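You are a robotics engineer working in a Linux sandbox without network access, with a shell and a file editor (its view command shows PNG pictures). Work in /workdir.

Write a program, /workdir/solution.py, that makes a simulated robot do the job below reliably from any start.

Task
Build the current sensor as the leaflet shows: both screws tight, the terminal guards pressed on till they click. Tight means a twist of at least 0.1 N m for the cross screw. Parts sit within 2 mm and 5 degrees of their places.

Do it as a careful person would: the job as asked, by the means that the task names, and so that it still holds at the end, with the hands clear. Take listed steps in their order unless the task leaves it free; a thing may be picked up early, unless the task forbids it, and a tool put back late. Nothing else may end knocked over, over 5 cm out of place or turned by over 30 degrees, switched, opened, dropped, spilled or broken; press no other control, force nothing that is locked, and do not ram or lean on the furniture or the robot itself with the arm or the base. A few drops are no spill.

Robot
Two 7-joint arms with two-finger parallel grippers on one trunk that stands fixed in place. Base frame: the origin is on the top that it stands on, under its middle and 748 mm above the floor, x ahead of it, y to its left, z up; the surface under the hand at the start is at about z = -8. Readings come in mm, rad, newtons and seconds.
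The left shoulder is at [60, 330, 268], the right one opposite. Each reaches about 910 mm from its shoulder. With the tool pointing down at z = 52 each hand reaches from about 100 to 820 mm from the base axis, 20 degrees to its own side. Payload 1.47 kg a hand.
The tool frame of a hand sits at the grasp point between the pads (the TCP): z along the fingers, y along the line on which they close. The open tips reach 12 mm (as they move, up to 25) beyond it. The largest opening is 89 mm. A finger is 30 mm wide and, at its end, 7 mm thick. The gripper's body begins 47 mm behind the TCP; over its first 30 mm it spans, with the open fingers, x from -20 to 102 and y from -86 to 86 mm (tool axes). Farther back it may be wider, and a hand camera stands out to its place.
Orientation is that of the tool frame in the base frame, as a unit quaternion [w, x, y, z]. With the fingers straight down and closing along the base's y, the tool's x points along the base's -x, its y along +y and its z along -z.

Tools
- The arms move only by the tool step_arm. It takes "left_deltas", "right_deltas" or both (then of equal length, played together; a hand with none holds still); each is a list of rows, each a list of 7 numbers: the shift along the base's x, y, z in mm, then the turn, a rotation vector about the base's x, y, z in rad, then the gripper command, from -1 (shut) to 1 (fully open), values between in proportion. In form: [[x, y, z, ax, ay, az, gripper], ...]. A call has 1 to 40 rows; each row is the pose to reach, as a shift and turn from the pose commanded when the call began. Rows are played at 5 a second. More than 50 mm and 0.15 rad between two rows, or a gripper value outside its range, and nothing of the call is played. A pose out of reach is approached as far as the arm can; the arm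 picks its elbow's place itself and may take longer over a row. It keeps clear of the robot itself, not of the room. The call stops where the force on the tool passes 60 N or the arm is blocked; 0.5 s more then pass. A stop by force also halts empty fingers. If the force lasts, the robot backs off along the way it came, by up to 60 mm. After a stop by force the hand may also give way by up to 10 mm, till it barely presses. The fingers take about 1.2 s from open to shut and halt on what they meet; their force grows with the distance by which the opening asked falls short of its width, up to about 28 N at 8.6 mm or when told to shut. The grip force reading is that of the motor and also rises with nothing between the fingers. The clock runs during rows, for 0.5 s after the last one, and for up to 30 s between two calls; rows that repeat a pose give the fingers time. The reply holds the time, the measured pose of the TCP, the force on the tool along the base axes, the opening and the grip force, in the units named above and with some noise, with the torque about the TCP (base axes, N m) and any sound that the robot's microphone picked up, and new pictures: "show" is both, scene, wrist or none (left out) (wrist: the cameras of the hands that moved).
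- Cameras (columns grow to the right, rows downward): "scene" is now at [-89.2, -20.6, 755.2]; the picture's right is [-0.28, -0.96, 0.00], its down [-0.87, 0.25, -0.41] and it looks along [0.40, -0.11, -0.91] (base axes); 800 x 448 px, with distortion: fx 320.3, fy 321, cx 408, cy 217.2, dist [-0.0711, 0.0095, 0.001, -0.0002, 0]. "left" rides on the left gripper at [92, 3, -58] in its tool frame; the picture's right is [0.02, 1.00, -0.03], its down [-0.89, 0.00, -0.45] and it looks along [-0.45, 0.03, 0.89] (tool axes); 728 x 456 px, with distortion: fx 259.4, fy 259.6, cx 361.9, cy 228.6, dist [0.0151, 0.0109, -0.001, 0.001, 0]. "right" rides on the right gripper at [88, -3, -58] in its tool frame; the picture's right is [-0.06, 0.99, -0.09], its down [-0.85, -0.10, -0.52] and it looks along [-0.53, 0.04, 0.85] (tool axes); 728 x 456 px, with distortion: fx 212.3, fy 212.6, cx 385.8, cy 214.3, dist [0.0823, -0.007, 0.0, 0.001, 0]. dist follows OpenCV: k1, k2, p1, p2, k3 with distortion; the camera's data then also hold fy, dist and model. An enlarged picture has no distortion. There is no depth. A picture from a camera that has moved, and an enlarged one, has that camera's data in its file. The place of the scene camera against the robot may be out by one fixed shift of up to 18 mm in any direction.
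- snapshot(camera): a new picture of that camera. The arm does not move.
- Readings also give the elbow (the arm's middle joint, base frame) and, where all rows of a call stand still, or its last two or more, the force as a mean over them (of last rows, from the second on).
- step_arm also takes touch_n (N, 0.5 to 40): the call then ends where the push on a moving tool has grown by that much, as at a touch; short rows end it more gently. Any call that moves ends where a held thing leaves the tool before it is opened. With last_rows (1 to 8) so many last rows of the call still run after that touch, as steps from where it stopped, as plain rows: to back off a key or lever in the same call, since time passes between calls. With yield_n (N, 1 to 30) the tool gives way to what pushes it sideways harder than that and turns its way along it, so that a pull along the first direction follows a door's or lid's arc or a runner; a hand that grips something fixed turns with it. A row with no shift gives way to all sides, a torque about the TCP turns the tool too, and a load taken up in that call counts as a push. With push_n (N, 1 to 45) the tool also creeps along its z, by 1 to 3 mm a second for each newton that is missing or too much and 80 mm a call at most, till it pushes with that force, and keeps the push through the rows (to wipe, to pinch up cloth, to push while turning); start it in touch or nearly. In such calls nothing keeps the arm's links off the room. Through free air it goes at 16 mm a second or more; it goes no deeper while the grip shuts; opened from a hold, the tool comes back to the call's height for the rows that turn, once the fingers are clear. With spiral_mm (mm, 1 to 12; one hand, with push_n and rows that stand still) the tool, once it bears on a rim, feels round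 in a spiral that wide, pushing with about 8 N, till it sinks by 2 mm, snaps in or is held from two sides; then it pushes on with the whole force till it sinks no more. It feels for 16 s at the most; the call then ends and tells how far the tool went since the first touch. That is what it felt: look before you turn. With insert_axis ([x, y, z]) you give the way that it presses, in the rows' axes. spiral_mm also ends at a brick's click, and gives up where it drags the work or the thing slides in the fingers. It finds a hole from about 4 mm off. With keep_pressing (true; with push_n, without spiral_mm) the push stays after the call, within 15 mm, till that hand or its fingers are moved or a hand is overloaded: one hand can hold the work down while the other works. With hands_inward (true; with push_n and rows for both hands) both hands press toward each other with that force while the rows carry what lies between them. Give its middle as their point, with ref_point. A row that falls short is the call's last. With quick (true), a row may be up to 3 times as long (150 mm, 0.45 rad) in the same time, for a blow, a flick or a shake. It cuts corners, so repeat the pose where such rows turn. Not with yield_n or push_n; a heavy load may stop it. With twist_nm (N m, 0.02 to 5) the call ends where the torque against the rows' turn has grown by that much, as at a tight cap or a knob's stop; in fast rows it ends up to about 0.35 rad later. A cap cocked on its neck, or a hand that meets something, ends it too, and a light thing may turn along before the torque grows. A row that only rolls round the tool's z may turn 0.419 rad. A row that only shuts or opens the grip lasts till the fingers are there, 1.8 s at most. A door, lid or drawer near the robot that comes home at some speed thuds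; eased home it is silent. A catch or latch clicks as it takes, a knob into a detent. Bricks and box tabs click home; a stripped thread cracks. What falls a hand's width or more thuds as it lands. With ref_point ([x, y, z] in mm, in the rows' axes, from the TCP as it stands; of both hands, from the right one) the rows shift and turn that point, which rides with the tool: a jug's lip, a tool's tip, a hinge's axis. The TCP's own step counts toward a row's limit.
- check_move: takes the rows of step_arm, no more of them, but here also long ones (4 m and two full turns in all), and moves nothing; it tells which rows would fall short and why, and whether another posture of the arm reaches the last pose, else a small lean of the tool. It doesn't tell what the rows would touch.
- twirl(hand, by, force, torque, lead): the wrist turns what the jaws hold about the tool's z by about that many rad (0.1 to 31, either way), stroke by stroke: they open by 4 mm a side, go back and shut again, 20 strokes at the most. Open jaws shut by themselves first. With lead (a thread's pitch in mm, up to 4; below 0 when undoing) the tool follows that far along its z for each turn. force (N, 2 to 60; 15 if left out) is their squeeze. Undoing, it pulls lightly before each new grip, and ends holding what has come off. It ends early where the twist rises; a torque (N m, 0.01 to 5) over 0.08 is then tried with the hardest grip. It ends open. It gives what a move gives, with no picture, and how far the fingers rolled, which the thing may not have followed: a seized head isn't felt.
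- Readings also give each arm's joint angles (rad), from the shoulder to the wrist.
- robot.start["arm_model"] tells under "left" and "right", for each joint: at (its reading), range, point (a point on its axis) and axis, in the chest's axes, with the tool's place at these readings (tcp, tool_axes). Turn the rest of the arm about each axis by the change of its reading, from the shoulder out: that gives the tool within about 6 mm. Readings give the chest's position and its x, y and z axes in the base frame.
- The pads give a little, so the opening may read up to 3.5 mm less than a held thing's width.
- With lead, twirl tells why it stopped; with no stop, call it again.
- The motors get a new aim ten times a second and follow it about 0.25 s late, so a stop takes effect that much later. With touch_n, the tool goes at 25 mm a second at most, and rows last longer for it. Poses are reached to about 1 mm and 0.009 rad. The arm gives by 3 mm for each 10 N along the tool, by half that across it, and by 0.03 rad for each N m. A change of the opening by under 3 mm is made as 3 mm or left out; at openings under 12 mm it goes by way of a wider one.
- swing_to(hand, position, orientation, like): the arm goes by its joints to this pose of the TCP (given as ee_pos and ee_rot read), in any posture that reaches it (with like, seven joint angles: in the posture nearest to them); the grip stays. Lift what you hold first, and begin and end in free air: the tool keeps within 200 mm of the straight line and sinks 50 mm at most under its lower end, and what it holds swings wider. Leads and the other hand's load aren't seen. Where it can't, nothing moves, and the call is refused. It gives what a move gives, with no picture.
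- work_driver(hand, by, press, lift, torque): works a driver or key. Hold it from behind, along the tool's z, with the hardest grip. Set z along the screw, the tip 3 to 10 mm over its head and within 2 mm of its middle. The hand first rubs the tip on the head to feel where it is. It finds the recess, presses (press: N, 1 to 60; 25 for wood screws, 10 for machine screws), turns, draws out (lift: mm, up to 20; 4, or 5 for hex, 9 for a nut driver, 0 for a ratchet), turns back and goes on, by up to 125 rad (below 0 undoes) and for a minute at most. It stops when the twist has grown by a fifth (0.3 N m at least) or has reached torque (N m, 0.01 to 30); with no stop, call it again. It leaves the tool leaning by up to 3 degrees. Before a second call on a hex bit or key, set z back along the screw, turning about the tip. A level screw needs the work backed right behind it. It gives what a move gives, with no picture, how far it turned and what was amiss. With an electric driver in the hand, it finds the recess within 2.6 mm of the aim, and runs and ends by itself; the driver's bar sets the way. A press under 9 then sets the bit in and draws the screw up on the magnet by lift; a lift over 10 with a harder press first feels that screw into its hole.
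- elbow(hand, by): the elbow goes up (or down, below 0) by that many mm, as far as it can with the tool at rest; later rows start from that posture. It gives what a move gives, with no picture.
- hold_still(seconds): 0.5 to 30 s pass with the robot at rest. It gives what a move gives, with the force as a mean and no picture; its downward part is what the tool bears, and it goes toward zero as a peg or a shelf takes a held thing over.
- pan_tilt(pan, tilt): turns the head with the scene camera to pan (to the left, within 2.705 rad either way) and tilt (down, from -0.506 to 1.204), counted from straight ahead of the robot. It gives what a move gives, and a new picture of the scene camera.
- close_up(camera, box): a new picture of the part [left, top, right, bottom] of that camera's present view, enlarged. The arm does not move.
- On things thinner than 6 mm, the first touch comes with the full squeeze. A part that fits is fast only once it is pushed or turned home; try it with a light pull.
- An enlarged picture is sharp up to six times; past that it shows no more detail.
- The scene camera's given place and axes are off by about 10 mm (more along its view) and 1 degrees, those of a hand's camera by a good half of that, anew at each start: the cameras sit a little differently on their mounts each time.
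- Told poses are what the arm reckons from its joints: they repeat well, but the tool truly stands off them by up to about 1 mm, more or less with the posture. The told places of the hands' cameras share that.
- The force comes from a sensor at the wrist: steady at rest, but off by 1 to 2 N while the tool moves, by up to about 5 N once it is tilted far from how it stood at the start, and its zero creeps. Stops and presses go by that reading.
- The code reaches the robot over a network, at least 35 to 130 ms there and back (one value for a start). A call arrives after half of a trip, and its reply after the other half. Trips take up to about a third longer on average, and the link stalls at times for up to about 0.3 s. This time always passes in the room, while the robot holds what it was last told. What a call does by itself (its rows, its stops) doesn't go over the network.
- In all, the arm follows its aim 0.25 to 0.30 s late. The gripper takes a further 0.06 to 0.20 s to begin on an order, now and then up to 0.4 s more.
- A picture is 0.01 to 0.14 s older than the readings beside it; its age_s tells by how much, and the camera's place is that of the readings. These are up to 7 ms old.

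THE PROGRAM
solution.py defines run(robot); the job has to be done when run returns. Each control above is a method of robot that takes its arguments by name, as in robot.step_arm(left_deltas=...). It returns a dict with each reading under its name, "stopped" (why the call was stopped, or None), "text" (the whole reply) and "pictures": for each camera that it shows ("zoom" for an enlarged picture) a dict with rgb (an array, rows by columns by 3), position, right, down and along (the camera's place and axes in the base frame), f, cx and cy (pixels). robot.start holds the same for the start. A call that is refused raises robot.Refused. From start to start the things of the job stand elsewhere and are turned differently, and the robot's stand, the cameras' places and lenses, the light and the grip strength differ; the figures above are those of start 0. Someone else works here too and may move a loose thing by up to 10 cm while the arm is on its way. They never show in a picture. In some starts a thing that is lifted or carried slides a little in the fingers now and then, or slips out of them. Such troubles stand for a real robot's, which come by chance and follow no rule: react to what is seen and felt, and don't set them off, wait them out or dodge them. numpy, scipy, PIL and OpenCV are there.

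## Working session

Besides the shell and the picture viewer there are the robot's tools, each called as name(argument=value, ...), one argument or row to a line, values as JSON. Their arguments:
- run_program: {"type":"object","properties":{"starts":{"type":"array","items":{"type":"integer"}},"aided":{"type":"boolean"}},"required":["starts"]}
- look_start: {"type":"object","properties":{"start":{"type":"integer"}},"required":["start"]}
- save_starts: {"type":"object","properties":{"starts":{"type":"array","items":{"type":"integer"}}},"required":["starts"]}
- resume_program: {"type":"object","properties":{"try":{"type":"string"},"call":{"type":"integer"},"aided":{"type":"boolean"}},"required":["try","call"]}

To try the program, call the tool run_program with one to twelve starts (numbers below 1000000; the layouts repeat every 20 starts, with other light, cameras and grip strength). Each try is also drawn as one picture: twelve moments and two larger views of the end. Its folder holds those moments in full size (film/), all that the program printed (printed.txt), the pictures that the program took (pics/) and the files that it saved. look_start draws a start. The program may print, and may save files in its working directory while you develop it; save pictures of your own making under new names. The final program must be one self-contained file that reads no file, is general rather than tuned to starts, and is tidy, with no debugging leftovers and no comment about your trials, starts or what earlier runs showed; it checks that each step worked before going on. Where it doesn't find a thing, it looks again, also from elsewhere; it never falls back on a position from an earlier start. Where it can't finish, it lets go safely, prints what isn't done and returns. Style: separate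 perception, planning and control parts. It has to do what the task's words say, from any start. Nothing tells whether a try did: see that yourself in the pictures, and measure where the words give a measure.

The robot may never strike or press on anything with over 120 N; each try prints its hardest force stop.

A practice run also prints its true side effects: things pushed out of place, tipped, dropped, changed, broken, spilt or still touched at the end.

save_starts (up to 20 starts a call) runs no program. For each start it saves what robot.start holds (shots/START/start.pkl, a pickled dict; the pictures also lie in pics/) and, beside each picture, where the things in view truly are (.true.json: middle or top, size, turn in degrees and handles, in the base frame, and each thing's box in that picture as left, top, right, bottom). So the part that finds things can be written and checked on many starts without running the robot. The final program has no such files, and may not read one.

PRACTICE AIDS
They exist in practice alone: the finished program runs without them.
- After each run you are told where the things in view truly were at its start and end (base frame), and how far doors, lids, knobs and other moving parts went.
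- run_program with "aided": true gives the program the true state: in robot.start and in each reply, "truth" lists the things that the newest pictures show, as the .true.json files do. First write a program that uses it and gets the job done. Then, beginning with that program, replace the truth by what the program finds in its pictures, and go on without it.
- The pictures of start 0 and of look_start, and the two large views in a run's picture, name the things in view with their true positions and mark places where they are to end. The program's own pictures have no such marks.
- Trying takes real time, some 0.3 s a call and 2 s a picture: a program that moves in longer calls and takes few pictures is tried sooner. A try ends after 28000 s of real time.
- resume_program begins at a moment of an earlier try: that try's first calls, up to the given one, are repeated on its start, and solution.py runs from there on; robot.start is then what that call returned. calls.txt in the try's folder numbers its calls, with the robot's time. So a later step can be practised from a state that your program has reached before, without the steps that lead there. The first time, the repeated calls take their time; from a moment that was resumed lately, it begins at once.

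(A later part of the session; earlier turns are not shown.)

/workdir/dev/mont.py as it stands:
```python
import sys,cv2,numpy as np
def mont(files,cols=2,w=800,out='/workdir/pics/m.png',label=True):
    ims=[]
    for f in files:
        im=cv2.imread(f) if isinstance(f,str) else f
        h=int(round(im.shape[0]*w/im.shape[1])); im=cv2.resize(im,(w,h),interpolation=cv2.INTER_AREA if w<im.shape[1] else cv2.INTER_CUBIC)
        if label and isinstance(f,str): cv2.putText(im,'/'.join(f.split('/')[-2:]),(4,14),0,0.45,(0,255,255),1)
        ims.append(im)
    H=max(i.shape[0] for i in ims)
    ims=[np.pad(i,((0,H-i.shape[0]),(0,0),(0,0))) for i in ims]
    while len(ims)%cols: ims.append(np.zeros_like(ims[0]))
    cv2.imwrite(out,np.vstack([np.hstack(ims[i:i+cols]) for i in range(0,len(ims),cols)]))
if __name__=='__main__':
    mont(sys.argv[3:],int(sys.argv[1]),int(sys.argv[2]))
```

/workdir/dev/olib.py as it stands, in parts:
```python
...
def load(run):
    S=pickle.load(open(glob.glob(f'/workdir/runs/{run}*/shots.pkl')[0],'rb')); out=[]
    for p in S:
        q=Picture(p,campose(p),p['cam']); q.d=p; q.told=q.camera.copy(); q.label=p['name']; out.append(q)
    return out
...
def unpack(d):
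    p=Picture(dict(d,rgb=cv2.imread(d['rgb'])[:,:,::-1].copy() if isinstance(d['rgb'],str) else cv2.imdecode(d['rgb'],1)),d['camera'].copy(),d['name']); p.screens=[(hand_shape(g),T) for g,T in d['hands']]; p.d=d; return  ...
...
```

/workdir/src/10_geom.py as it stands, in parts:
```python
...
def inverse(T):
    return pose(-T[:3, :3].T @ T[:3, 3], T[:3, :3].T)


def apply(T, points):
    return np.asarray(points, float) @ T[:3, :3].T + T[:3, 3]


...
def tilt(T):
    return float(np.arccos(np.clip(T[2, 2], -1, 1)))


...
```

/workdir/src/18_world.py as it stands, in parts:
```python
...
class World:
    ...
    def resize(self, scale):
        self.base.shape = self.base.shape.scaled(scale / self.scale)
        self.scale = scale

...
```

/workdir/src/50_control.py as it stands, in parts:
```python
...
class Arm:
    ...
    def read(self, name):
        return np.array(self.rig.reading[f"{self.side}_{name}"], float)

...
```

```bash
cd /workdir && cat src/66_drive.py src/68_job.py dev/dlib.py dev/main1.py
```

```text
# ----------------------------------------------------------------------------------------------
# The job: tightening the screws with the screwdriver
# ----------------------------------------------------------------------------------------------

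TWIST = 0.25


def holds_from_behind(arm):
    return arm.load is not None and arm.load.kind is DRIVER and abs(arm.hold.tool[2, 2]) > 0.9


def hand_over(giver):
    """Passes the screwdriver to the other hand: from a hold across it to one from behind, or back."""
    taker, driver, scale = giver.other, giver.load, giver.world.scale
    back = holds_from_behind(giver)
    side = (giver if back else taker).planner.side
    hold = nose_holds(scale)[0] if back else rear_hold(scale, side)
    plan = Plan(taker, driver, hold, hold.width + 18, 0)
    taker.park()
    giver.travel(meeting_pose(side) @ giver.hold.tool)
    driver.pose = giver.pose @ giver.load_pose
    taker.grip(plan.opening)
    taker.travel(backed(plan.tool, 100))
    measure_load(giver)
    grasp(plan)
    giver.release(18)
    giver.move(backed(giver.pose, 100))
    giver.park()


def watching_pose(helper, point, world):
    """An easy pose from which the helper's camera sees the point from the side, askew to the base; and that side."""
    planner = helper.lone_planner
    yaws = heading(world.base.pose) + np.add.outer(np.arange(4) * QUARTER, (0.55, 1.0)).ravel()
    views = [(helper.view(point, yaw, 1.05, 250), yaw) for yaw in yaws if np.sin(yaw) * planner.side > 0.55]
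    return min(views, key=lambda view: planner.effort(view[0], 0) + 99 * (planner.hand_room(view[0])[0] < 15))


def measure_tip(arm, screw, world):
    """Finds tip and screw with both hands' cameras; gives the way from the tip to the head, and the head's height."""
    driver, end = arm.load, arm.load.shape.bounds[0, 2] * EZ
    guess, head = apply(arm.pose @ arm.load_pose, end), apply(screw.pose, HEAD_HEIGHT * EZ)
    pictures = [arm.other.camera.close_up([head, guess + 15 * EZ], 20), arm.camera.close_up([head, guess + 50 * EZ], 16)]
    tip = find_tip(pictures, guess, arm.pose, world.scale)
    seen, height = find_screw(pictures, screw, world, tip.pose)
    way = apply(seen.pose, HEAD_HEIGHT * world.scale * EZ) - tip.pose[:3, 3]
    keep(pictures, 'tip', fit=seen.pose, kind='screw', more=[('tip', tip.pose)])  # DEV
    log('tip', round(tip.support, 2), (inverse(arm.pose) @ tip.pose)[:3, 3], 'screw', round(seen.support, 2), round(height, 1), 'way', way)  # DEV
    if min(tip.support, seen.support) < 0.35:
        raise Trouble("the tip of the screwdriver is not to be seen at the screw")
    was, now = apply(arm.load_pose, end), apply(inverse(arm.pose), tip.pose[:3, 3])
    swivelled_pose = turn(np.cross(unit(was), unit(now))) @ arm.load_pose
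    arm.load_pose = shifted(swivelled_pose, now - apply(swivelled_pose, end))
    screw.pose = seen.pose
    return way, height


def drive(arm, screw, world):
    """Turns a screw with the screwdriver till it is tight."""
    helper = arm.other
    view, yaw = watching_pose(helper, screw.pose[:3, 3], world)

    def above(height):
        T = tool_down((0, 0, 0), yaw - helper.planner.side * QUARTER)
        tip = apply(T @ arm.load_pose, arm.load.shape.bounds[0, 2] * EZ)
        return shifted(T, screw.pose[:3, 3] + (HEAD_HEIGHT + height) * EZ - tip)

    helper.park()
    arm.travel(above(35), [above(0)])
    measure_load(arm)
    measure_base(arm, world)
    helper.grip(FULL_GAP)
    helper.travel(view)
    for _ in range(6):
        creep(arm, above(0), (20, 14), touch=3.0)
        for _ in range(4):
            arm.rest(1)
            way, _ = measure_tip(arm, screw, world)
            if norm(way[:2]) < 0.9 and -8 < way[2] < -3.5:
                break
            arm.move(above(5.5), touch_n=3)
        stopped = arm.rig.call("work_driver", hand=arm.side, by=60, press=10, lift=4, torque=TWIST)["stopped"] or ""
        arm.shift(5 * EZ)
        if "twist" in stopped or "torque" in stopped:
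            arm.rest(1)
            way, height = measure_tip(arm, screw, world)
            screw.tight = norm(way[:2]) < 4 and height < 1.3
        arm.shift(25 * EZ, 12)
        if screw.tight:
            return
    raise Trouble("a screw does not get tight")


def fetch_driver(rig, world):
    """Takes the screwdriver by its nose, and keeps in mind where it lay at first."""
    arm = fetch(rig, world, DRIVER, plan_taking).arm
    if world.driver_home is None:
        world.driver_home = arm.load.pose
    return arm


def tighten_screws(rig, world):
    log('===== tighten', 'call', SPY[0].n, 'real', round(time.time() - SPY[0].t0)); save_state(rig, world, SPY[0].n)  # DEV
    slack = [screw for screw in world.fitted(SCREW) if not screw.tight]
    if slack:
        giver = fetch_driver(rig, world)
        hand_over(giver)
        for screw in slack:
            drive(giver.other, screw, world)


def return_driver(rig, world):
    """Makes sure that the screwdriver lies where it was taken from."""
    shift, spin = difference(locate(rig, world, DRIVER)[0].pose, world.driver_home)
    log('driver off by', shift, spin)  # DEV
    if norm(shift) > 25 or abs(spin[2]) > 0.25:
        lay_down(fetch_driver(rig, world), world, world.driver_home)
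# ----------------------------------------------------------------------------------------------
# The job as a whole
# ----------------------------------------------------------------------------------------------

def prepare(rig, world):
    """Finds the fixture and calibrates the cameras on it."""
    rig.turn_head(0.0, 1.15)
    world.fixture.pose = world.base.pose = pose((350, 0, world.table + PLATE_THICKNESS), rot(-QUARTER * EZ))
    for arm in sorted(rig.arms, key=lambda a: -abs(a.pose[1, 3])):
        arm.park()
    T = find_fixture(rig.scene.whole(), world, (100, -550), (700, 550), np.radians(np.arange(-180, 0, 4)), 3)
    if T is None:
        raise Trouble("the fixture is not to be seen")
    world.fixture.pose = world.base.pose = T
    for arm in rig.arms:
        calibrate_hand(arm, world)
        arm.park()
    calibrate_scene(rig.scene, world)
    world.base_home = world.base.pose


def free_hands(rig, world):
    """Lays down whatever the hands hold."""
    for arm in filter(holds_from_behind, rig.arms):
        hand_over(arm)
    for arm in rig.arms:
        if arm.load:
            lay_down(arm, world, world.driver_home if arm.load.kind is DRIVER else None)


def persist(step, rig, world, tries=7):
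    """Does a step with free hands, and does it anew after trouble."""
    for tries_left in reversed(range(tries)):
        try:
            free_hands(rig, world)
            step(rig, world)
            return
        except Trouble as trouble:
            log('TROUBLE', repr(trouble), [f.name for f in traceback.extract_tb(trouble.__traceback__)][1:], 'call', SPY[0].n)  # DEV
            if isinstance(trouble, Lost) and all(arm.load is not trouble.thing for arm in rig.arms):
                world.forget(trouble.thing)
            if not tries_left:
                raise


def clear_hands(rig, _):
    for arm in rig.arms:
        arm.park()


def steps():
    """The steps of the job in their order, each with its name."""
    yield "finding the base", prepare
    for stage in STAGES:
        for number in range(stage.kind.count):
            yield f"{stage.kind.name} {number + 1}", functools.partial(fit_part, stage=stage, number=number)
        if stage.kind is SCREW:
            yield "tightening the screws", tighten_screws
            yield "putting the screwdriver back", return_driver
    yield "centring the sensor in the fixture", centre_sensor


def run(robot):
    world = World()
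    rig = Rig(robot, world)
    work(rig, world, list(steps()))


def work(rig, world, to_do):
    try:
        while to_do:
            persist(to_do[0][1], rig, world)
            del to_do[0]
        print("The current sensor is built.")
    except Trouble as trouble:
        print(f"Gave up because {trouble}. Not done: {', '.join(name for name, _ in to_do)}.")
    try:
        persist(clear_hands, rig, world)
    except Trouble as trouble:
        print(f"The hands are not clear: {trouble}.")
# development harness: loads src, logs calls, keeps pictures
import builtins,glob,os,pickle,time,traceback,sys
for _f in sorted(glob.glob('/workdir/src/[0-9]*.py')): exec(compile(open(_f).read(),_f,'exec'))
np.set_printoptions(precision=2,suppress=True,linewidth=220)
_log=open('log.txt','w')
def log(*a): builtins.print(*a,file=_log,flush=True)
class Spy:
    def __init__(s,robot): s._r=robot; s.start=robot.start; s.Refused=robot.Refused; s.n=0; s.truth={}; s.t0=time.time()
    def __getattr__(s,name):
        f=getattr(s._r,name)
        def g(**kw):
            s.n+=1; side='left' if 'left_deltas' in kw else 'right' if 'right_deltas' in kw else kw.get('hand')
            short={k:(f'{len(v)}x{np.array(v[-1])}' if k.endswith('deltas') else np.array(v) if isinstance(v,list) else v) for k,v in kw.items() if k!='orientation'}
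            short=' '.join(f'{k}={v}' for k,v in short.items())
            try: r=f(**kw)
            except s.Refused as e: log(f'  #{s.n} {name} {short} REFUSED {e}'); raise
            if name=='check_move': log(f'  #{s.n} {name} {short} {r["text"][:200]}')
            elif side and 't' in r:
                extra=r['text'].split('head pan, tilt')[-1].split('\n',1)[1:]
                log(f'  #{s.n} t{r["t"]} {name} {short} -> {r[side+"_ee_pos"]} F{r[side+"_ft_force"]} M{r[side+"_moment"]} g{r[side+"_finger_gap"]}', np.array(r[side+'_joint angles']) if name=='swing_to' else '', ' | '.join(extra).replace('\n',' | ').replace('the force on the tool changed by as much as was asked; the commanded pose now lies on the row\'s line, as far along as the tool got','TOUCH')[:400],*[f'{k}={r[k]}' for k in r if 'sound' in k or 'heard' in k])
            else: log(f'  #{s.n} {name} {short}')
            s.last=r
            return r
        return g
def stash(p):
    os.makedirs('kept',exist_ok=True); path=os.path.abspath(f'kept/{len(KEPT)}.jpg'); cv2.imwrite(path,p.rgb[:,:,::-1],[cv2.IMWRITE_JPEG_QUALITY,97,cv2.IMWRITE_JPEG_SAMPLING_FACTOR,cv2.IMWRITE_JPEG_SAMPLING_FACTOR_444]); return path
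def pack(p,**kw): return dict(rgb=stash(p),f=p.focal[0],fy=p.focal[1],cx=p.centre[0],cy=p.centre[1],dist=p.dist,camera=p.camera,name=p.name,hands=[(sh.gap,T) for sh,T in p.screens],**kw)
KEPT=[]; SPY=[]
def keep(pictures,label,**kw):
    for p in pictures: KEPT.append(pack(p,label=label,n=SPY[0].n,truth=SPY[0].last.get('truth'),**kw))
def save_state(rig,world,name):
    kn=lambda t: t.kind.name if t.kind else None
    st=dict(n=SPY[0].n,more={k:getattr(world,k) for k in ('base_home','driver_home','surveyed')},table=world.table,scale=world.scale,backdrop=world.backdrop.__dict__,things=[(kn(t),{k:v for k,v in t.__dict__.items() if k not in('kind','shape')}) for t in world.things],
      cams=[(c.told,c.error) for c in (rig.scene,*[a.camera for a in rig.arms])],opening=[a.opening for a in rig.arms],start={k:v for k,v in SPY[0].start.items()})
    pickle.dump(st,open(f'state_{name}.pkl','wb'))
def load_state(robot,path):
    st=pickle.load(open(path,'rb')); now=robot.start; robot.start=st['start']; robot.n=st['n']; world=World(); rig=Rig(robot,world)
    world.__dict__.update(st.get('more',{})); world.table=st['table']; world.resize(st['scale']); world.backdrop.__dict__.update(st['backdrop'])
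    for i,(k,d) in enumerate(st['things']):
        if i>1: kind=next(x for x in KINDS if x.name==k); world.things.append(Thing(kind,world.shape(kind),None))
        world.things[i].__dict__.update(d)
    for c,(t,e) in zip((rig.scene,*[a.camera for a in rig.arms]),st['cams']): c.told,c.error=t,e
    for a,o in zip(rig.arms,st['opening']): a.opening=o
    rig.call('hold_still',seconds=0.5)
    return rig,world
exec(open('/workdir/dev/dlib.py').read())
RESUME=None
def run(robot):
    robot=Spy(robot); SPY.append(robot); todo=list(steps())
    if RESUME: rig,world=load_state(robot,glob.glob('/workdir/runs/%s*/state_%d.pkl'%RESUME)[0]); todo=todo[1:]
    else: world=World(); rig=Rig(robot,world)
    try: work(rig,world,todo)
    except Exception: log(traceback.format_exc()); print('CRASHED')
    log('END real',round(time.time()-robot.t0),'cpu',round(time.process_time()),'left',[n for n,_ in todo]); pickle.dump(KEPT,open('kept.pkl','wb'))
```

```bash
cd /workdir && cat src/24_calibrate.py dev/olib.py dev/show.py dev/tr.sh dev/cl.py dev/ed.py; ls runs; dev/tr.sh 028
```

```text
def find_fixture(picture, world, low, high, yaws, step):
    view = PlanView(picture, low, high, world.table + PLATE_THICKNESS + 3, step)
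    found = view.peaks(FIXTURE_PATTERN, yaws, world.scale, 0.3, 60, 1)
    return shifted(found[0][1], -3 * EZ) if found else None


def apparent_fixture(picture, world):
    """The pose that the fixture seems to have in a picture whose camera is off its told pose."""
    middle, yaw = world.fixture.pose[:2, 3], heading(world.fixture.pose)
    T = find_fixture(picture, world, middle - 180, middle + 180, yaw + np.linspace(-0.12, 0.12, 7), 2)
    if T is None:
        return None
    for spread, reach, stride in ((6, 9, 0.025), (2, 3, 0.008)):
        options = []
        for farther, spin in itertools.product(np.arange(-4, 5) * stride, np.arange(-2, 3) * stride):
            moved = pose(T[:3, 3] + farther * (T[:3, 3] - picture.eye), rot(EZ * spin) @ T[:3, :3])
            options.append(best_shift(picture, world.fixture.shape, moved, reach, [(world.base.shape, moved)], spread))
        T = max(options, key=first)[1]
    return T


def rough_camera_error(pictures, seeming, world):
    """The camera's error and the fixture's pose that explain how the fixture seemed to stand."""
    corners = lifted(rectangle(*world.fixture.shape.bounds[1, :2]), 3)
    pixels = [p.project(apply(T, corners)) for p, T in zip(pictures, seeming)]
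    sigma = np.array([6, 6, 6, 0.012, 0.012, 0.012, 30, 30, 10, 0.001, 0.001, 0.1])

    def misfit(x):
        points = apply(nudged(world.fixture.pose, x[6:]), corners)
        return np.concatenate([x / sigma] + [(p.pixels(apply(inverse(nudged(p.camera, x)), points)) - u).ravel() / 2
                                             for p, u in zip(pictures, pixels)])

    x = least_squares(misfit, np.zeros(12), x_scale=sigma, loss="soft_l1").x
    return nudged(np.eye(4), x), nudged(world.fixture.pose, x[6:])


def refine_camera_error(pictures, things, reach):
    """Fits the things' edges in all pictures; moves cameras and things, and gives the camera's shift and a size factor."""
    pairs = list(itertools.product(range(len(pictures)), range(len(things))))
    sightings = [Sighting(pictures[i], *things[k].screen, reach, [t.screen for t in things if t is not things[k]])
                 for i, k in pairs]
    sigma = np.concatenate([[0.02], np.repeat([5, 0.01], 3), np.tile([5, 5, 5, 0.003, 0.003, 0.05], len(things)),
                            np.tile(np.repeat([0.15, 0.0006], 3), len(pictures))])

    def model(x):
        error, *nudges = x[1:].reshape(-1, 6)
        return [apply(inverse(nudged(nudged(pictures[i].camera, error), nudges[len(things) + i]))
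                      @ nudged(things[k].pose, nudges[k]), s.points * (1 + k * x[0])) for (i, k), s in zip(pairs, sightings)]

    x, _ = settle(sightings, model, np.zeros(len(sigma)), sigma, reach / 3)
    for picture in pictures:
        picture.camera = nudged(picture.camera, x[1:])
    for k, thing in enumerate(things):
        thing.pose = nudged(thing.pose, x[7 + 6 * k:])
    return nudged(np.eye(4), x[1:]), 1 + x[0]


def find_base(pictures, world):
    """Finds the base in the fixture, either way round, and its size."""
    options = []
    for factor, spin in itertools.product(np.linspace(0.93, 1.09, 11) / world.scale, np.linspace(-0.04, 0.04, 5)):
        shape, T = world.base.shape.scaled(factor), world.fixture.pose @ turn(EZ * spin)
        shifts = [best_shift(p, shape, T, 7) for p in pictures[:2]]
        options.append((sum(score for score, _ in shifts), factor, max(shifts, key=first)[1]))
    _, factor, T = max(options, key=first)
    world.resize(world.scale * factor)
    return max((fit_pose(pictures, world.base.shape, T @ turn(EZ * way_round), (2, 2, 0.3, 0, 0, 0.02), 1.0,
                         [world.fixture.screen]) for way_round in (0, np.pi)), key=lambda fit: fit.support).pose


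def error_by_fingers(pictures, error, tool):
    """Corrects a hand camera's error so that it sees the fingers where they are."""
    for picture in pictures:
        picture.camera, picture.screens = picture.camera @ error, []
    fit = fit_pose(pictures, fingers_shape(), tool, (0.5, 0.5, 1, 0, 0, 0.005), 2.5, frame=tool)
    log('fingers', fit.support, (inverse(tool) @ fit.pose)[:3, 3])  # DEV
    camera = pictures[0].camera
    return inverse(camera) @ tool @ inverse(fit.pose) @ camera if fit.support > 0.55 else np.eye(4)


def calibrate(pictures, finger_pictures, tool, world):
    """Finds a hand camera's error, the size of the parts and the poses of fixture and base; None if it can't."""
    seeming = [apparent_fixture(p, world) for p in pictures]
    pictures, seeming = [p for p, T in zip(pictures, seeming) if T is not None], [T for T in seeming if T is not None]
    if len(pictures) < 3:
        return None
    error, world.fixture.pose = rough_camera_error(pictures, seeming, world)
    for picture in pictures:
        picture.camera = picture.camera @ error
    for reach in (3, 2, 1.2, 0.8):
        error = error @ refine_camera_error(pictures, [world.fixture], reach)[0]
    world.base.pose = find_base(pictures, world)
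    for reach in (1.0, 0.6, 0.6):
        shift, factor = refine_camera_error(pictures, [world.fixture, world.base], reach)
        error = error @ shift
        world.resize(world.scale * factor)
    fit = fit_pose(pictures, *world.base.screen, (1, 1, 0.3, 0, 0, 0.01), 0.6, [world.fixture.screen])
    shift = error_by_fingers(finger_pictures, error, tool)
    rise = np.mean([(p.camera @ shift - p.camera)[2, 3] for p in pictures])
    for thing in (world.fixture, world.base):
        thing.pose = pose(thing.pose[:3, 3] + rise * EZ, rot(EZ * heading(thing.pose)))
    world.table = world.fixture.pose[2, 3] - PLATE_THICKNESS
    log('calibrated', fit.support, world.scale, error[:3, 3], rotvec(error) * 1e3, fit.pose[:3, 3], fit.pose[2, :2] * 1e3, np.degrees(heading(fit.pose)), (inverse(world.fixture.pose) @ fit.pose)[:3, 3])  # DEV
    return error @ shift if fit.support > 0.3 else None
import pickle,os,sys,glob,time
sys.path.insert(0,'/workdir/dev')
for f in sorted(glob.glob('/workdir/src/[0-9]*.py')): exec(compile(open(f).read(),f,'exec'))
from mont import mont
np.set_printoptions(precision=2,suppress=True,linewidth=200)
def campose(p): 
    U,_,V=np.linalg.svd(np.stack([p['right'],p['down'],p['along']],1)); return pose(p['position'],U@V)
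def load(run):
    S=pickle.load(open(glob.glob(f'/workdir/runs/{run}*/shots.pkl')[0],'rb')); out=[]
    for p in S:
        q=Picture(p,campose(p),p['cam']); q.d=p; q.told=q.camera.copy(); q.label=p['name']; out.append(q)
    return out
def ortho(p,T,hx,hy,res=4,grid=10,gamma=1):
    xs=np.arange(-hx*res,hx*res+1)/res; ys=-np.arange(-hy*res,hy*res+1)/res
    G=np.stack([*np.meshgrid(xs,ys),np.zeros((len(ys),len(xs)))],-1)
    im=p.colours(apply(T,G))[:,:,::-1]; im=(255*(im/255.)**gamma).astype(np.uint8).copy()
    if grid:
        o=im.copy()
        for v in range(-int(hx//grid)*grid,int(hx)+1,grid):
            u=int((v+hx)*res); cv2.line(o,(u,0),(u,im.shape[0]),(0,255,255),1)
        for v in range(-int(hy//grid)*grid,int(hy)+1,grid):
            u=int((hy-v)*res); cv2.line(o,(0,u),(im.shape[1],u),(0,255,255),1)
        im=cv2.addWeighted(im,0.75,o,0.25,0)
        for v in range(-int(hx//grid)*grid,int(hx)+1,grid): cv2.putText(im,str(v),(int((v+hx)*res)-8,10),0,0.33,(0,0,255),1)
        for v in range(-int(hy//grid)*grid,int(hy)+1,grid): cv2.putText(im,str(v),(0,int((hy-v)*res)+3),0,0.33,(0,0,255),1)
    return im
def draw(p,items,up=2,gamma=1,screens=()):
    im=cv2.resize((255*(p.rgb[:,:,::-1]/255.)**gamma).astype(np.uint8),None,fx=up,fy=up,interpolation=cv2.INTER_CUBIC)
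    for k,(sh,T) in enumerate(items):
        P,_=visible_edges(p,sh,T,screens)
        for u in p.project(apply(T,P)): cv2.circle(im,tuple(np.round(((u+0.5)*up-0.5)*16).astype(int)),20,[(0,0,255),(0,255,255),(255,0,255),(255,255,0)][k%4],-1,cv2.LINE_AA,4)
    return im
def unpack(d):
    p=Picture(dict(d,rgb=cv2.imread(d['rgb'])[:,:,::-1].copy() if isinstance(d['rgb'],str) else cv2.imdecode(d['rgb'],1)),d['camera'].copy(),d['name']); p.screens=[(hand_shape(g),T) for g,T in d['hands']]; p.d=d; return p
log=print
# show.py RUN label [indices] | show.py RUN:call RUN:call ... : overlays of kept pictures
exec(open('/workdir/dev/olib.py').read())
def get(name):
    run=glob.glob(f'/workdir/runs/{name}*')[0]; D=pickle.load(open(f'{run}/kept.pkl','rb')); st=sorted(glob.glob(f'{run}/state_*'))
    scale=float(os.environ.get('S',0)) or pickle.load(open(st[0],'rb'))['scale']
    return [dict(d,scale=scale) for d in D]
if ':' in sys.argv[1]:
    D=[]
    for a in sys.argv[1:]:
        name,calls=a.split(':'); A=get(name)
        for c in calls.split(','):
            lab=c.rstrip('0123456789'); n=int(c[len(lab):]); D.append(min((d for d in A if d['label'].startswith(lab)),key=lambda d:abs(d['n']-n)))
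            if D[-1]['label']=='tip': D[-1:]=[d for d in A if d['n']==D[-1]['n']]
else:
    D=[d for d in get(sys.argv[1]) if d['label'] in sys.argv[2].split(',')]
    if len(sys.argv)<4: print([d['n'] for d in D]); sys.exit()
    D=[D[int(i)] for i in sys.argv[3].split(',')]
ims=[]
for d in D:
    p=unpack(d); scale=d['scale']; sh=next((k.shape for k in KINDS if k.name==d.get('kind')),base_shape()).scaled(scale)
    im=draw(p,[(sh,d['fit'])]+[(globals()[n+'_shape']().scaled(scale),T) for n,T in d.get('more',[])] if 'fit' in d and not os.environ.get('RAW') else [],2 if p.size[0]<1000 else 1,float(os.environ.get('G',0.8))); cv2.putText(im,f"{d['label']} #{d['n']}",(8,30),0,1,(0,255,255),2); ims.append(im)
n=len(ims); cols=1 if n==1 else 2 if n<=4 else 3; mont(ims,cols,{1:1000,2:640,3:500}[cols])
#!/bin/bash
# tr.sh RUN : troubles per start
for d in /workdir/runs/$1*; do echo "== $(basename $d) $(grep '^END' $d/log.txt | cut -c1-60)"; grep '^TROUBLE\|Error' $d/log.txt | sed "s/TROUBLE //; s/'//g; s/fit_part, //; s/, /,/g; s/the //g" | cut -c1-${W:-150} | awk '{k=$0; sub(/ call .*/,"",k); n=$NF; if(k==p){printf " %s",n}else{printf "%s  %s", (NR>1?"\n":""), $0}; p=k} END{if(NR)print ""}'; done
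# cl.py RUN a b [exclude regex] : log between two calls
import re,sys,glob,os
L=open(glob.glob(f'/workdir/runs/{sys.argv[1]}*')[0]+'/log.txt').read().split('\n'); a,b=map(int,sys.argv[2:4]); n=0
for l in L:
    m=re.match(r'  #(\d+) ',l)
    if m: n=int(m[1])
    if a<=n<=b and not re.search(r'close_up|snapshot|every row is in|1x\[[ 0.-]{22,}[-\d. ]{4,6}\] ->'+('|'+sys.argv[4] if len(sys.argv)>4 else ''),l):
        l=re.sub(' +',' ',l).replace('[ ','[').replace(' ]',']').replace('. ',' ').replace('step_arm ','').replace('_deltas=',' ').replace('np.float64','').replace('array','')
        l=re.sub(r' M\[[^]]*\]','',l); l=re.sub(r' t\d+\.\d','',l); l=re.sub(r'stopped in row (\d+) \(\w+ hand\)',r'STOP\1',l).replace('-0 ','0 ')
        print(l[:int(os.environ.get('W',170))])
import glob
def sub(name,*pairs):
    p=glob.glob(f'/workdir/src/{name}*')[0] if '/' not in name else name; s=open(p).read()
    for a,b in zip(pairs[::2],pairs[1::2]):
        assert s.count(a)==1,(s.count(a),a); s=s.replace(a,b)
    open(p,'w').write(s)
def cut(name,a,b,new=''):
    p=glob.glob(f'/workdir/src/{name}*')[0] if '/' not in name else name; s=open(p).read()
    i=s.index(a); j=s.index(b,i+1) if b else len(s); open(p,'w').write(s[:i]+new+s[j:])
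004_start14
005_start14
006_start14
007_start16
007_start2
008_start100
008_start106
008_start109
008_start110
008_start112
008_start113
008_start117
008_start118
009_start109
010_start109
011_start109
012_start109
013_start109
014_start109
015_start109
016_start109
017_start109
018_start109
019_start109
020_start109
021_start109
022_start109
023_start109
024_start109
025_start109
026_start109
027_start109
027_start114
028_start100
028_start101
028_start102
028_start103
028_start104
028_start105
028_start106
028_start107
== 028_start100 END real 1291 cpu 94 left ['screw 2', 'tightening the screws
  Trouble(left arm was stopped: stopped (left hand): arm was blocked; commanded pose is now measured one) [fetch,take,park,swing_above,swing] call 344
  Lost(sensing block has slipped out of fingers) [put_in,insert,travel,swing_above,swing,play,check_load] call 375
  Trouble(hood does not go in) [put_in,insert] call 700
  Trouble(left arm was stopped: stopped (left hand): arm was blocked (hand on something outside); commanded pose is now measured one) [run_down,come_ove
  Trouble(screw does not sit in its place) [run_down] call 867
  Lost(screw lies where no hand gets at it) [fetch,make_way] call 867
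  Trouble(left arm was stopped: stopped (left hand): arm was blocked; commanded pose is now measured one) [fetch,locate,survey,park,swing_above,swing] c
  Lost(screw is not where it seemed to be) [fetch,take,look_closely] call 897
  Lost(screw lies where no hand gets at it) [fetch,make_way] call 1023 1143
  Trouble(no screw is to be seen) [fetch,locate] call 1276
== 028_start101 END real 1344 cpu 154 left ['screw 2', 'tightening the screw
  Lost(core has been moved) [fetch,take] call 83
  Lost(screw did not come between fingers) [fetch,make_way,take,grasp] call 620 662
  Lost(screw has slipped out of fingers) [fetch,make_way,lay_down,travel,pass_through,play,check_load] call 704
  Lost(screw lies where no hand gets at it) [fetch,make_way] call 775 899
  Lost(screw is not where it seemed to be) [fetch,make_way,take,look_closely] call 926
  Trouble(no screw is to be seen) [fetch,locate] call 1048
  Lost(screw lies where no hand gets at it) [fetch,make_way] call 1070 1190
  Trouble(no screw is to be seen) [fetch,locate] call 1311
== 028_start102 END real 1217 cpu 93 left ['bar 2', 'bar 3', 'sensing block 
  Lost(core has slipped out of fingers) [put_in,insert,travel,pass_through,play,check_load] call 87
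  Unreachable(left arm finds no way to [124. 232.  98.]) [fetch,take,travel] call 122 139 156
  Trouble(core has shifted in fingers) [put_in,insert,look] call 326
  Lost(core lies where no hand gets at it) [fetch,make_way] call 332
  Trouble(core does not go in) [put_in,insert] call 502
  Lost(core has slipped out of fingers) [fetch,take,move,play,check_load] call 523
  Trouble(bar does not go in) [put_in,insert] call 707 788 862 936 1010 1082
  Lost(bar has slipped out of fingers) [fetch,take,move,play,check_load] call 1103
== 028_start103 END real 1016 cpu 61 left ['screw 1', 'screw 2', 'tightening
  Lost(screw is not where it seemed to be) [fetch,make_way,take,look_closely] call 605
  Trouble(screw does not go in) [put_in,insert] call 682 741 799 858 919 983
== 028_start104 END real 1458 cpu 87 left ['tightening the screws', 'putting
  Lost(core has slipped out of fingers) [fetch,take,move,play,check_load] call 89
  Trouble(tip of screwdriver is not to be seen at screw) [tighten_screws,drive,measure_tip] call 805
  Lost(screwdriver is not where it seemed to be) [tighten_screws,fetch_driver,fetch,take,look_closely] call 833
  Lost(screwdriver lies where no hand gets at it) [tighten_screws,fetch_driver,fetch,make_way] call 855
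  Trouble(no screwdriver is to be seen) [tighten_screws,fetch_driver,fetch,locate] call 971
  Trouble(tip of screwdriver is not to be seen at screw) [tighten_screws,drive,measure_tip] call 1037
  Lost(screwdriver did not come between fingers) [free_hands,hand_over,grasp] call 1053 1069 1085
== 028_start105 END real 1082 cpu 106 left ['tightening the screws', 'puttin
  Lost(bar has slipped out of fingers) [fetch,take,move,play,check_load] call 245
  Trouble(board has shifted in fingers) [put_in,insert,look] call 494
  Lost(screw lies where no hand gets at it) [fetch,make_way] call 632
  Lost(screwdriver is not where it seemed to be) [tighten_screws,fetch_driver,fetch,take,look_closely] call 706
  Lost(screwdriver lies where no hand gets at it) [tighten_screws,fetch_driver,fetch,make_way] call 746
  Lost(screwdriver is not where it seemed to be) [tighten_screws,fetch_driver,fetch,take,look_closely] call 771
  Trouble(no screwdriver is to be seen) [tighten_screws,fetch_driver,fetch,locate] call 894
  Lost(screwdriver is not where it seemed to be) [tighten_screws,fetch_driver,fetch,take,look_closely] call 917 941
  Trouble(no screwdriver is to be seen) [tighten_screws,fetch_driver,fetch,locate] call 1064
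== 028_start106 END real 589 cpu 130 left ['core 3', 'bar 1', 'bar 2', 'bar 
  Lost(core has slipped out of fingers) [put_in,insert,travel,swing_above,swing,play,check_load] call 132
  Lost(core lies where no hand gets at it) [fetch,make_way] call 189
  Trouble(no core is to be seen) [fetch,locate] call 309
  Lost(core lies where no hand gets at it) [fetch,make_way] call 327
  Trouble(no core is to be seen) [fetch,locate] call 443
  Lost(core lies where no hand gets at it) [fetch,make_way] call 461
  Trouble(no core is to be seen) [fetch,locate] call 577
  Lost(core lies where no hand gets at it) [fetch,make_way] call 595
== 028_start107 END real 1335 cpu 116 left ['screw 2', 'tightening the screw
  Lost(bar did not come between fingers) [fetch,take,grasp] call 213
  Lost(bar has slipped out of fingers) [fetch,make_way,take,move,play,check_load] call 332
  Trouble(bar does not go in) [put_in,insert] call 426 504
  Trouble(screw does not go in) [put_in,insert] call 859 930
  Lost(screw has slipped out of fingers) [put_in,insert,travel,pass_through,play,check_load] call 953
  Unreachable(right arm finds no way to [350. 115. 102.]) [put_in,insert,travel] call 1018
  Lost(screw did not come between fingers) [fetch,make_way,take,grasp] call 1090
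  Unreachable(right arm finds no way to [427. 188.  79.]) [fetch,make_way,take,travel] call 1113
  Lost(screw did not come between fingers) [fetch,make_way,take,grasp] call 1129
  Unreachable(right arm finds no way to [427. 188.  79.]) [fetch,make_way,take,travel] call 1152
  Lost(screw did not come between fingers) [fetch,make_way,take,grasp] call 1168
  Unreachable(right arm finds no way to [427. 188.  79.]) [fetch,make_way,take,travel] call 1191
  Lost(screw lies where no hand gets at it) [fetch,make_way] call 1196
```

```bash
cd /workdir && ls runs/028_start106 runs/028_start106/film | head -40; grep -n "^survey" -A22 runs/028_start106/log.txt | head -60; grep "^plans\|^make way" runs/028_start106/log.txt | head
```

```text
runs/028_start106:
calls.txt
film
film.png
kept
kept.pkl
log.txt
pics
printed.txt
solution.py
state_107.pkl
state_132.pkl
state_189.pkl
state_309.pkl
state_327.pkl
state_443.pkl
state_461.pkl
state_53.pkl
state_577.pkl

runs/028_start106/film:
00_0s.png
01_14s.png
02_42s.png
03_72s.png
04_102s.png
05_129s.png
06_155s.png
07_196s.png
08_241s.png
09_322s.png
10_388s.png
11_436s.png
76:survey 
77-   bar rack 0.72 [420. 413.   1.] 0 
78-   board rack 0.76 [339. -47.   2.] 0 
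79-   screw holder 0.90 [236. 175.   4.] 1 
80-   screwdriver 0.62 [476. 100.  10.] 90 
81-   hood 0.91 [ 533. -108.    7.] 1 
82-   board 0.82 [ 301. -123.   17.] 1 
83-   terminal guard 0.75 [117. -80.   2.] 2 
84-   terminal guard 0.68 [110. 114.   2.] 2 
85-   bar 0.94 [289. 408.  -4.] 0 
86-   bar 0.87 [418. 400.  -2.] 2 
87-   bar 0.66 [477. 442.  10.] 3 
88-   sensing block 0.87 [277. 513.   3.] 0 
89-   sensing block 0.84 [230.  66.   3.] 0 
90-   sensing block 0.82 [435. 547.   3.] 0 
91-   core 0.87 [277. 196.   7.] 0 
92-   core 0.87 [172. 195.   7.] 0 
93-   core 0.82 [237. 307.   7.] 0 
94-   screw 0.62 [109. 165.   0.] 76 
95-   screw 0.34 [ 410. -450.    0.] 76
96-plans [('right', np.float64(3.8), array([277., 196.,   7.])), ('right', np.float64(1.6), array([172., 195.,   7.])), ('left', np.float64(3.4), array([237., 307.,   7.]))]
97-  #71 t84.5 step_arm right_deltas=2x[ 0.    0.    0.    0.    0.    0.   -0.43] -> [310.0, -410.2, 319.8] F[0.1, 0.2, -0.1] M[-0.03, 0.0, 0.0] g25.1  
98-  #72 check_move right_deltas=21x[-138.    605.   -288.     -0.01    0.      1.52   -0.43] every row is in reach
--
205:survey 
206-   bar rack 0.72 [420. 413.   1.] 0 
207-   board rack 0.76 [339. -47.   2.] 0 
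208-   screw holder 0.90 [236. 175.   4.] 1 
209-   screwdriver 0.63 [476. 100.  10.] 90 
210-   hood 0.90 [ 533. -108.    7.] 1 
211-   board 0.82 [ 302. -123.   17.] 1 
212-   terminal guard 0.74 [117. -80.   2.] 2 
213-   terminal guard 0.68 [110. 114.   2.] 2 
214-   bar 0.94 [289. 408.  -4.] 0 
215-   bar 0.88 [418. 400.  -2.] 2 
216-   bar 0.66 [477. 442.  10.] 3 
217-   sensing block 0.87 [277. 513.   3.] 0 
218-   sensing block 0.85 [230.  66.   3.] 0 
219-   sensing block 0.81 [435. 547.   3.] 0 
220-   core 0.87 [277. 196.   7.] 0 
221-   core 0.73 [509. 353.   6.] 179 
222-   screw 0.62 [109. 165.   0.] 76
223-plans [('right', np.float64(3.9), array([277., 196.,   7.])), None]
224-  #153 t165.9 step_arm right_deltas=2x[ 0.    0.    0.    0.    0.    0.   -0.43] -> [309.8, -409.5, 320.1] F[0.1, 0.1, -0.2] M[0.0, 0.02, 0.0] g25.7  
225-  #154 check_move right_deltas=21x[ -33.    605.   -284.     -0.01    0.      1.26   -0.43] every row is in reach
226-  #155 t170.6 step_arm right_deltas=19x[ -33.    606.   -214.     -0.01    0.      1.26   -0.43] -> [276.6, 196.8, 105.9] F[-0.2, -0.1, -0.1] M[0.02, -0.02, -0.01] g25.7  
227-  #156 t171.4 step_arm right_deltas=1x[ 0.    0.    0.    0.    0.    0.   -0.43] -> [276.8, 196.6, 106.1] F[-0.1, -0.1, -0.2] M[0.02, -0.01, 0.0] g25.7  
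--
301:survey 
302-   bar rack 0.72 [420. 414.   1.] 0 
303-   board rack 0.75 [339. -47.   2.] 0 
304-   screw holder 0.90 [236. 175.   4.] 1 
305-   screwdriver 0.61 [476. 100.  10.] 90 
306-   hood 0.91 [ 533. -108.    7.] 1 
307-   board 0.82 [ 302. -123.   17.] 1 
308-   terminal guard 0.75 [117. -80.   2.] 2 
309-   terminal guard 0.68 [110. 114.   2.] 2 
310-   bar 0.94 [289. 408.  -4.] 0 
311-   bar 0.88 [417. 400.  -1.] 2 
312-   bar 0.65 [477. 442.  10.] 2 
plans [('right', np.float64(3.8), array([277., 196.,   7.])), ('right', np.float64(1.6), array([172., 195.,   7.])), ('left', np.float64(3.4), array([237., 307.,   7.]))]
plans [('right', np.float64(3.9), array([277., 196.,   7.])), ('left', np.float64(3.5), array([237., 307.,   7.]))]
plans [('right', np.float64(3.9), array([277., 196.,   7.])), None]
plans [None]
make way core [509.42 352.57   6.26] None
plans [None]
make way core [509.37 352.55   6.32] None
plans [None]
make way core [509.41 352.58   6.26] None
plans [None]
```

View /workdir/start0/pics/000_scene.png

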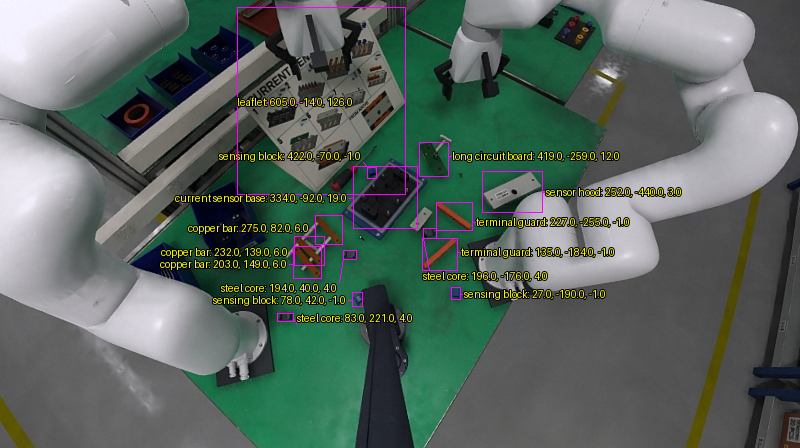

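```bash
cd /workdir && grep -h " twirl " runs/02[78]*/log.txt | sed 's/.*twirl hand=[a-z]* //; s/ -> .*\] g/ g/' | cut -c1-230 | head -14; grep -h "hold nothing" runs/*/log.txt | head -1 | cut -c100-420; grep -h "^look" runs/02[78]*/log.txt | sed 's/ \[.*//' | awk '{k=$2; if(NF==4)k=$3; a[k]=a[k]" "$NF} END{for(k in a)print k, a[k]}' | cut -c1-260; python3 dev/show.py 027_start114:look9999 028_start105:look729,look706 028_start106:look132
```

```text
by=31 force=15 lead=0.85 g0.0  fingers rolled: 0.0 | strokes: 0 | stopped: the grip shut on nothing
by=31 force=15 lead=0.85 g0.0  fingers rolled: 0.0 | strokes: 0 | stopped: the jaws are shut, and hold nothing
by=31 force=15 lead=0.85 g0.0  fingers rolled: 0.0 | strokes: 0 | stopped: the jaws are shut, and hold nothing
by=31 force=15 lead=0.85 g0.0  fingers rolled: 0.0 | strokes: 0 | stopped: the grip shut on nothing
by=31 force=15 lead=0.85 g0.0  fingers rolled: 0.0 | strokes: 0 | stopped: the grip shut on nothing
by=31 force=15 lead=0.85 g0.0  fingers rolled: 0.0 | strokes: 0 | stopped: the jaws are shut, and hold nothing
0.04, 0.06, -0.02] g0.0  fingers rolled: 0.0 | strokes: 0 | stopped: the jaws are shut, and hold nothing
core  0.92 0.93 0.92 0.78 0.93 0.9 0.84 0.91 0.92 0.85 0.73 0.72 0.71 0.73 0.73 0.83 0.9 0.89 0.91 0.9 0.95 0.96 0.92 0.9 0.92 0.93 0.89 0.93 0.87 0.77 0.69 0.77 0.76 0.93 0.91 0.87 0.93 0.93 0.94 0.94 0.92 0.94 0.85 0.89 0.93 0.86 0.9 0.89 0.93 0.89 0.92 0.9 
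guard  0.8
board  0.75 0.77 0.71 0.67 0.73 0.71 0.69
block  0.9 0.9 0.88 0.87 0.86 0.89 0.88 0.91 0.88 0.9 0.88 0.9 0.86 0.89 0.88 0.89 0.88 0.88 0.86 0.86 0.91 0.89 0.88 0.87 0.86 0.87
screwdriver  0.79 0.39 0.8 0.42 0.4 0.3 0.41
hood  0.95 0.96 0.97 0.97 0.86 0.95 0.88 0.84
screw  0.85 0.83 0.84 0.34 0.92 0.8 0.77 0.79 0.24 0.41 0.78 0.78 0.79 0.81 0.78 0.77 0.78 0.8 0.78 0.83 0.9 0.73 0.86 0.86 0.75 0.77 0.87 0.85 0.9 0.87
bar  0.98 0.98 0.97 0.88 0.96 0.97 0.94 0.97 0.98 0.95 0.84 0.95 0.97 0.95 0.95 0.96 0.96 0.96 0.96 0.97 0.97 0.98 0.98 0.9 0.97 0.96 0.95 0.94 0.94 0.6 0.88 0.83 0.91 0.6 0.63 0.9 0.86
```

View /workdir/pics/m.png

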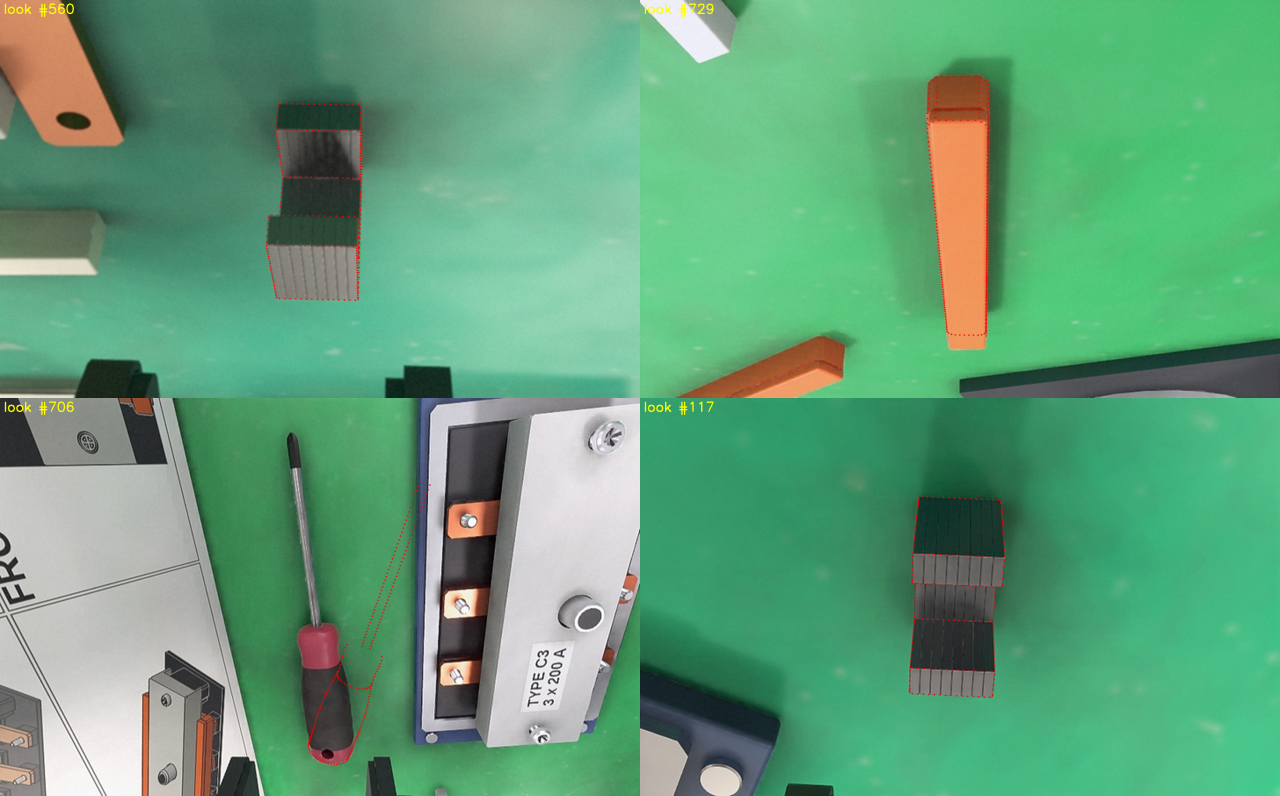

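```bash
cd /workdir && cat > dev/t16.py <<'E'
exec(open('/workdir/dev/olib.py').read())
D=pickle.load(open('/workdir/runs/028_start105/kept.pkl','rb'))
ims=[]
for d in D:
    if d.get('kind')=='terminal guard':
        p=unpack(d); print(d['label'],d['n'],p.eye,d['fit'][:3,3],np.degrees(tilt(d['fit'])),apply(inverse(d['fit']),p.eye))
        im=cv2.resize(p.rgb[:,150:560,::-1],None,fx=2,fy=2,interpolation=cv2.INTER_CUBIC); ims.append(im)
mont(ims[:2],2,600)
E
python3 dev/t16.py; grep -h "guard" shots/*/*scene*.true.json | head -0; python3 - <<'E'
import json,glob
for s in (105,5,14,114):
  for f in glob.glob(f'/workdir/shots/{s}/**/*scene*.true.json',recursive=True):
    J=json.load(open(f)); J=J if isinstance(J,list) else J.get('things',J)
    print(s,[t for t in J if 'guard' in str(t)][:1])
E
```

```text
look 729 [ 417.9  -350.61  119.63] [ 246.01 -298.62  -10.59] 2.282982742711001 [-183.28    6.85  124.78]
near 734 [ 378.82 -333.25  110.64] [ 247.8  -299.26   -9.39] 2.246649312980529 [-138.74    0.17  116.09]
5 [{'name': 'terminal guard', 'centre': [168.0, -177.0, 1.0], 'size': [115.0, 14.0, 14.0], 'yaw': 112.0, 'tilt': 0, 'foot_top_z': [-6.0, 8.0], 'box': [435, 258, 476, 286]}]
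14 [{'name': 'terminal guard', 'centre': [237.0, -260.0, 6.0], 'size': [109.0, 13.0, 13.0], 'yaw': -71.0, 'tilt': 0, 'foot_top_z': [-1.0, 12.0], 'box': [475, 243, 512, 258]}]grep: shots/*/*scene*.true.json: No such file or directory
```

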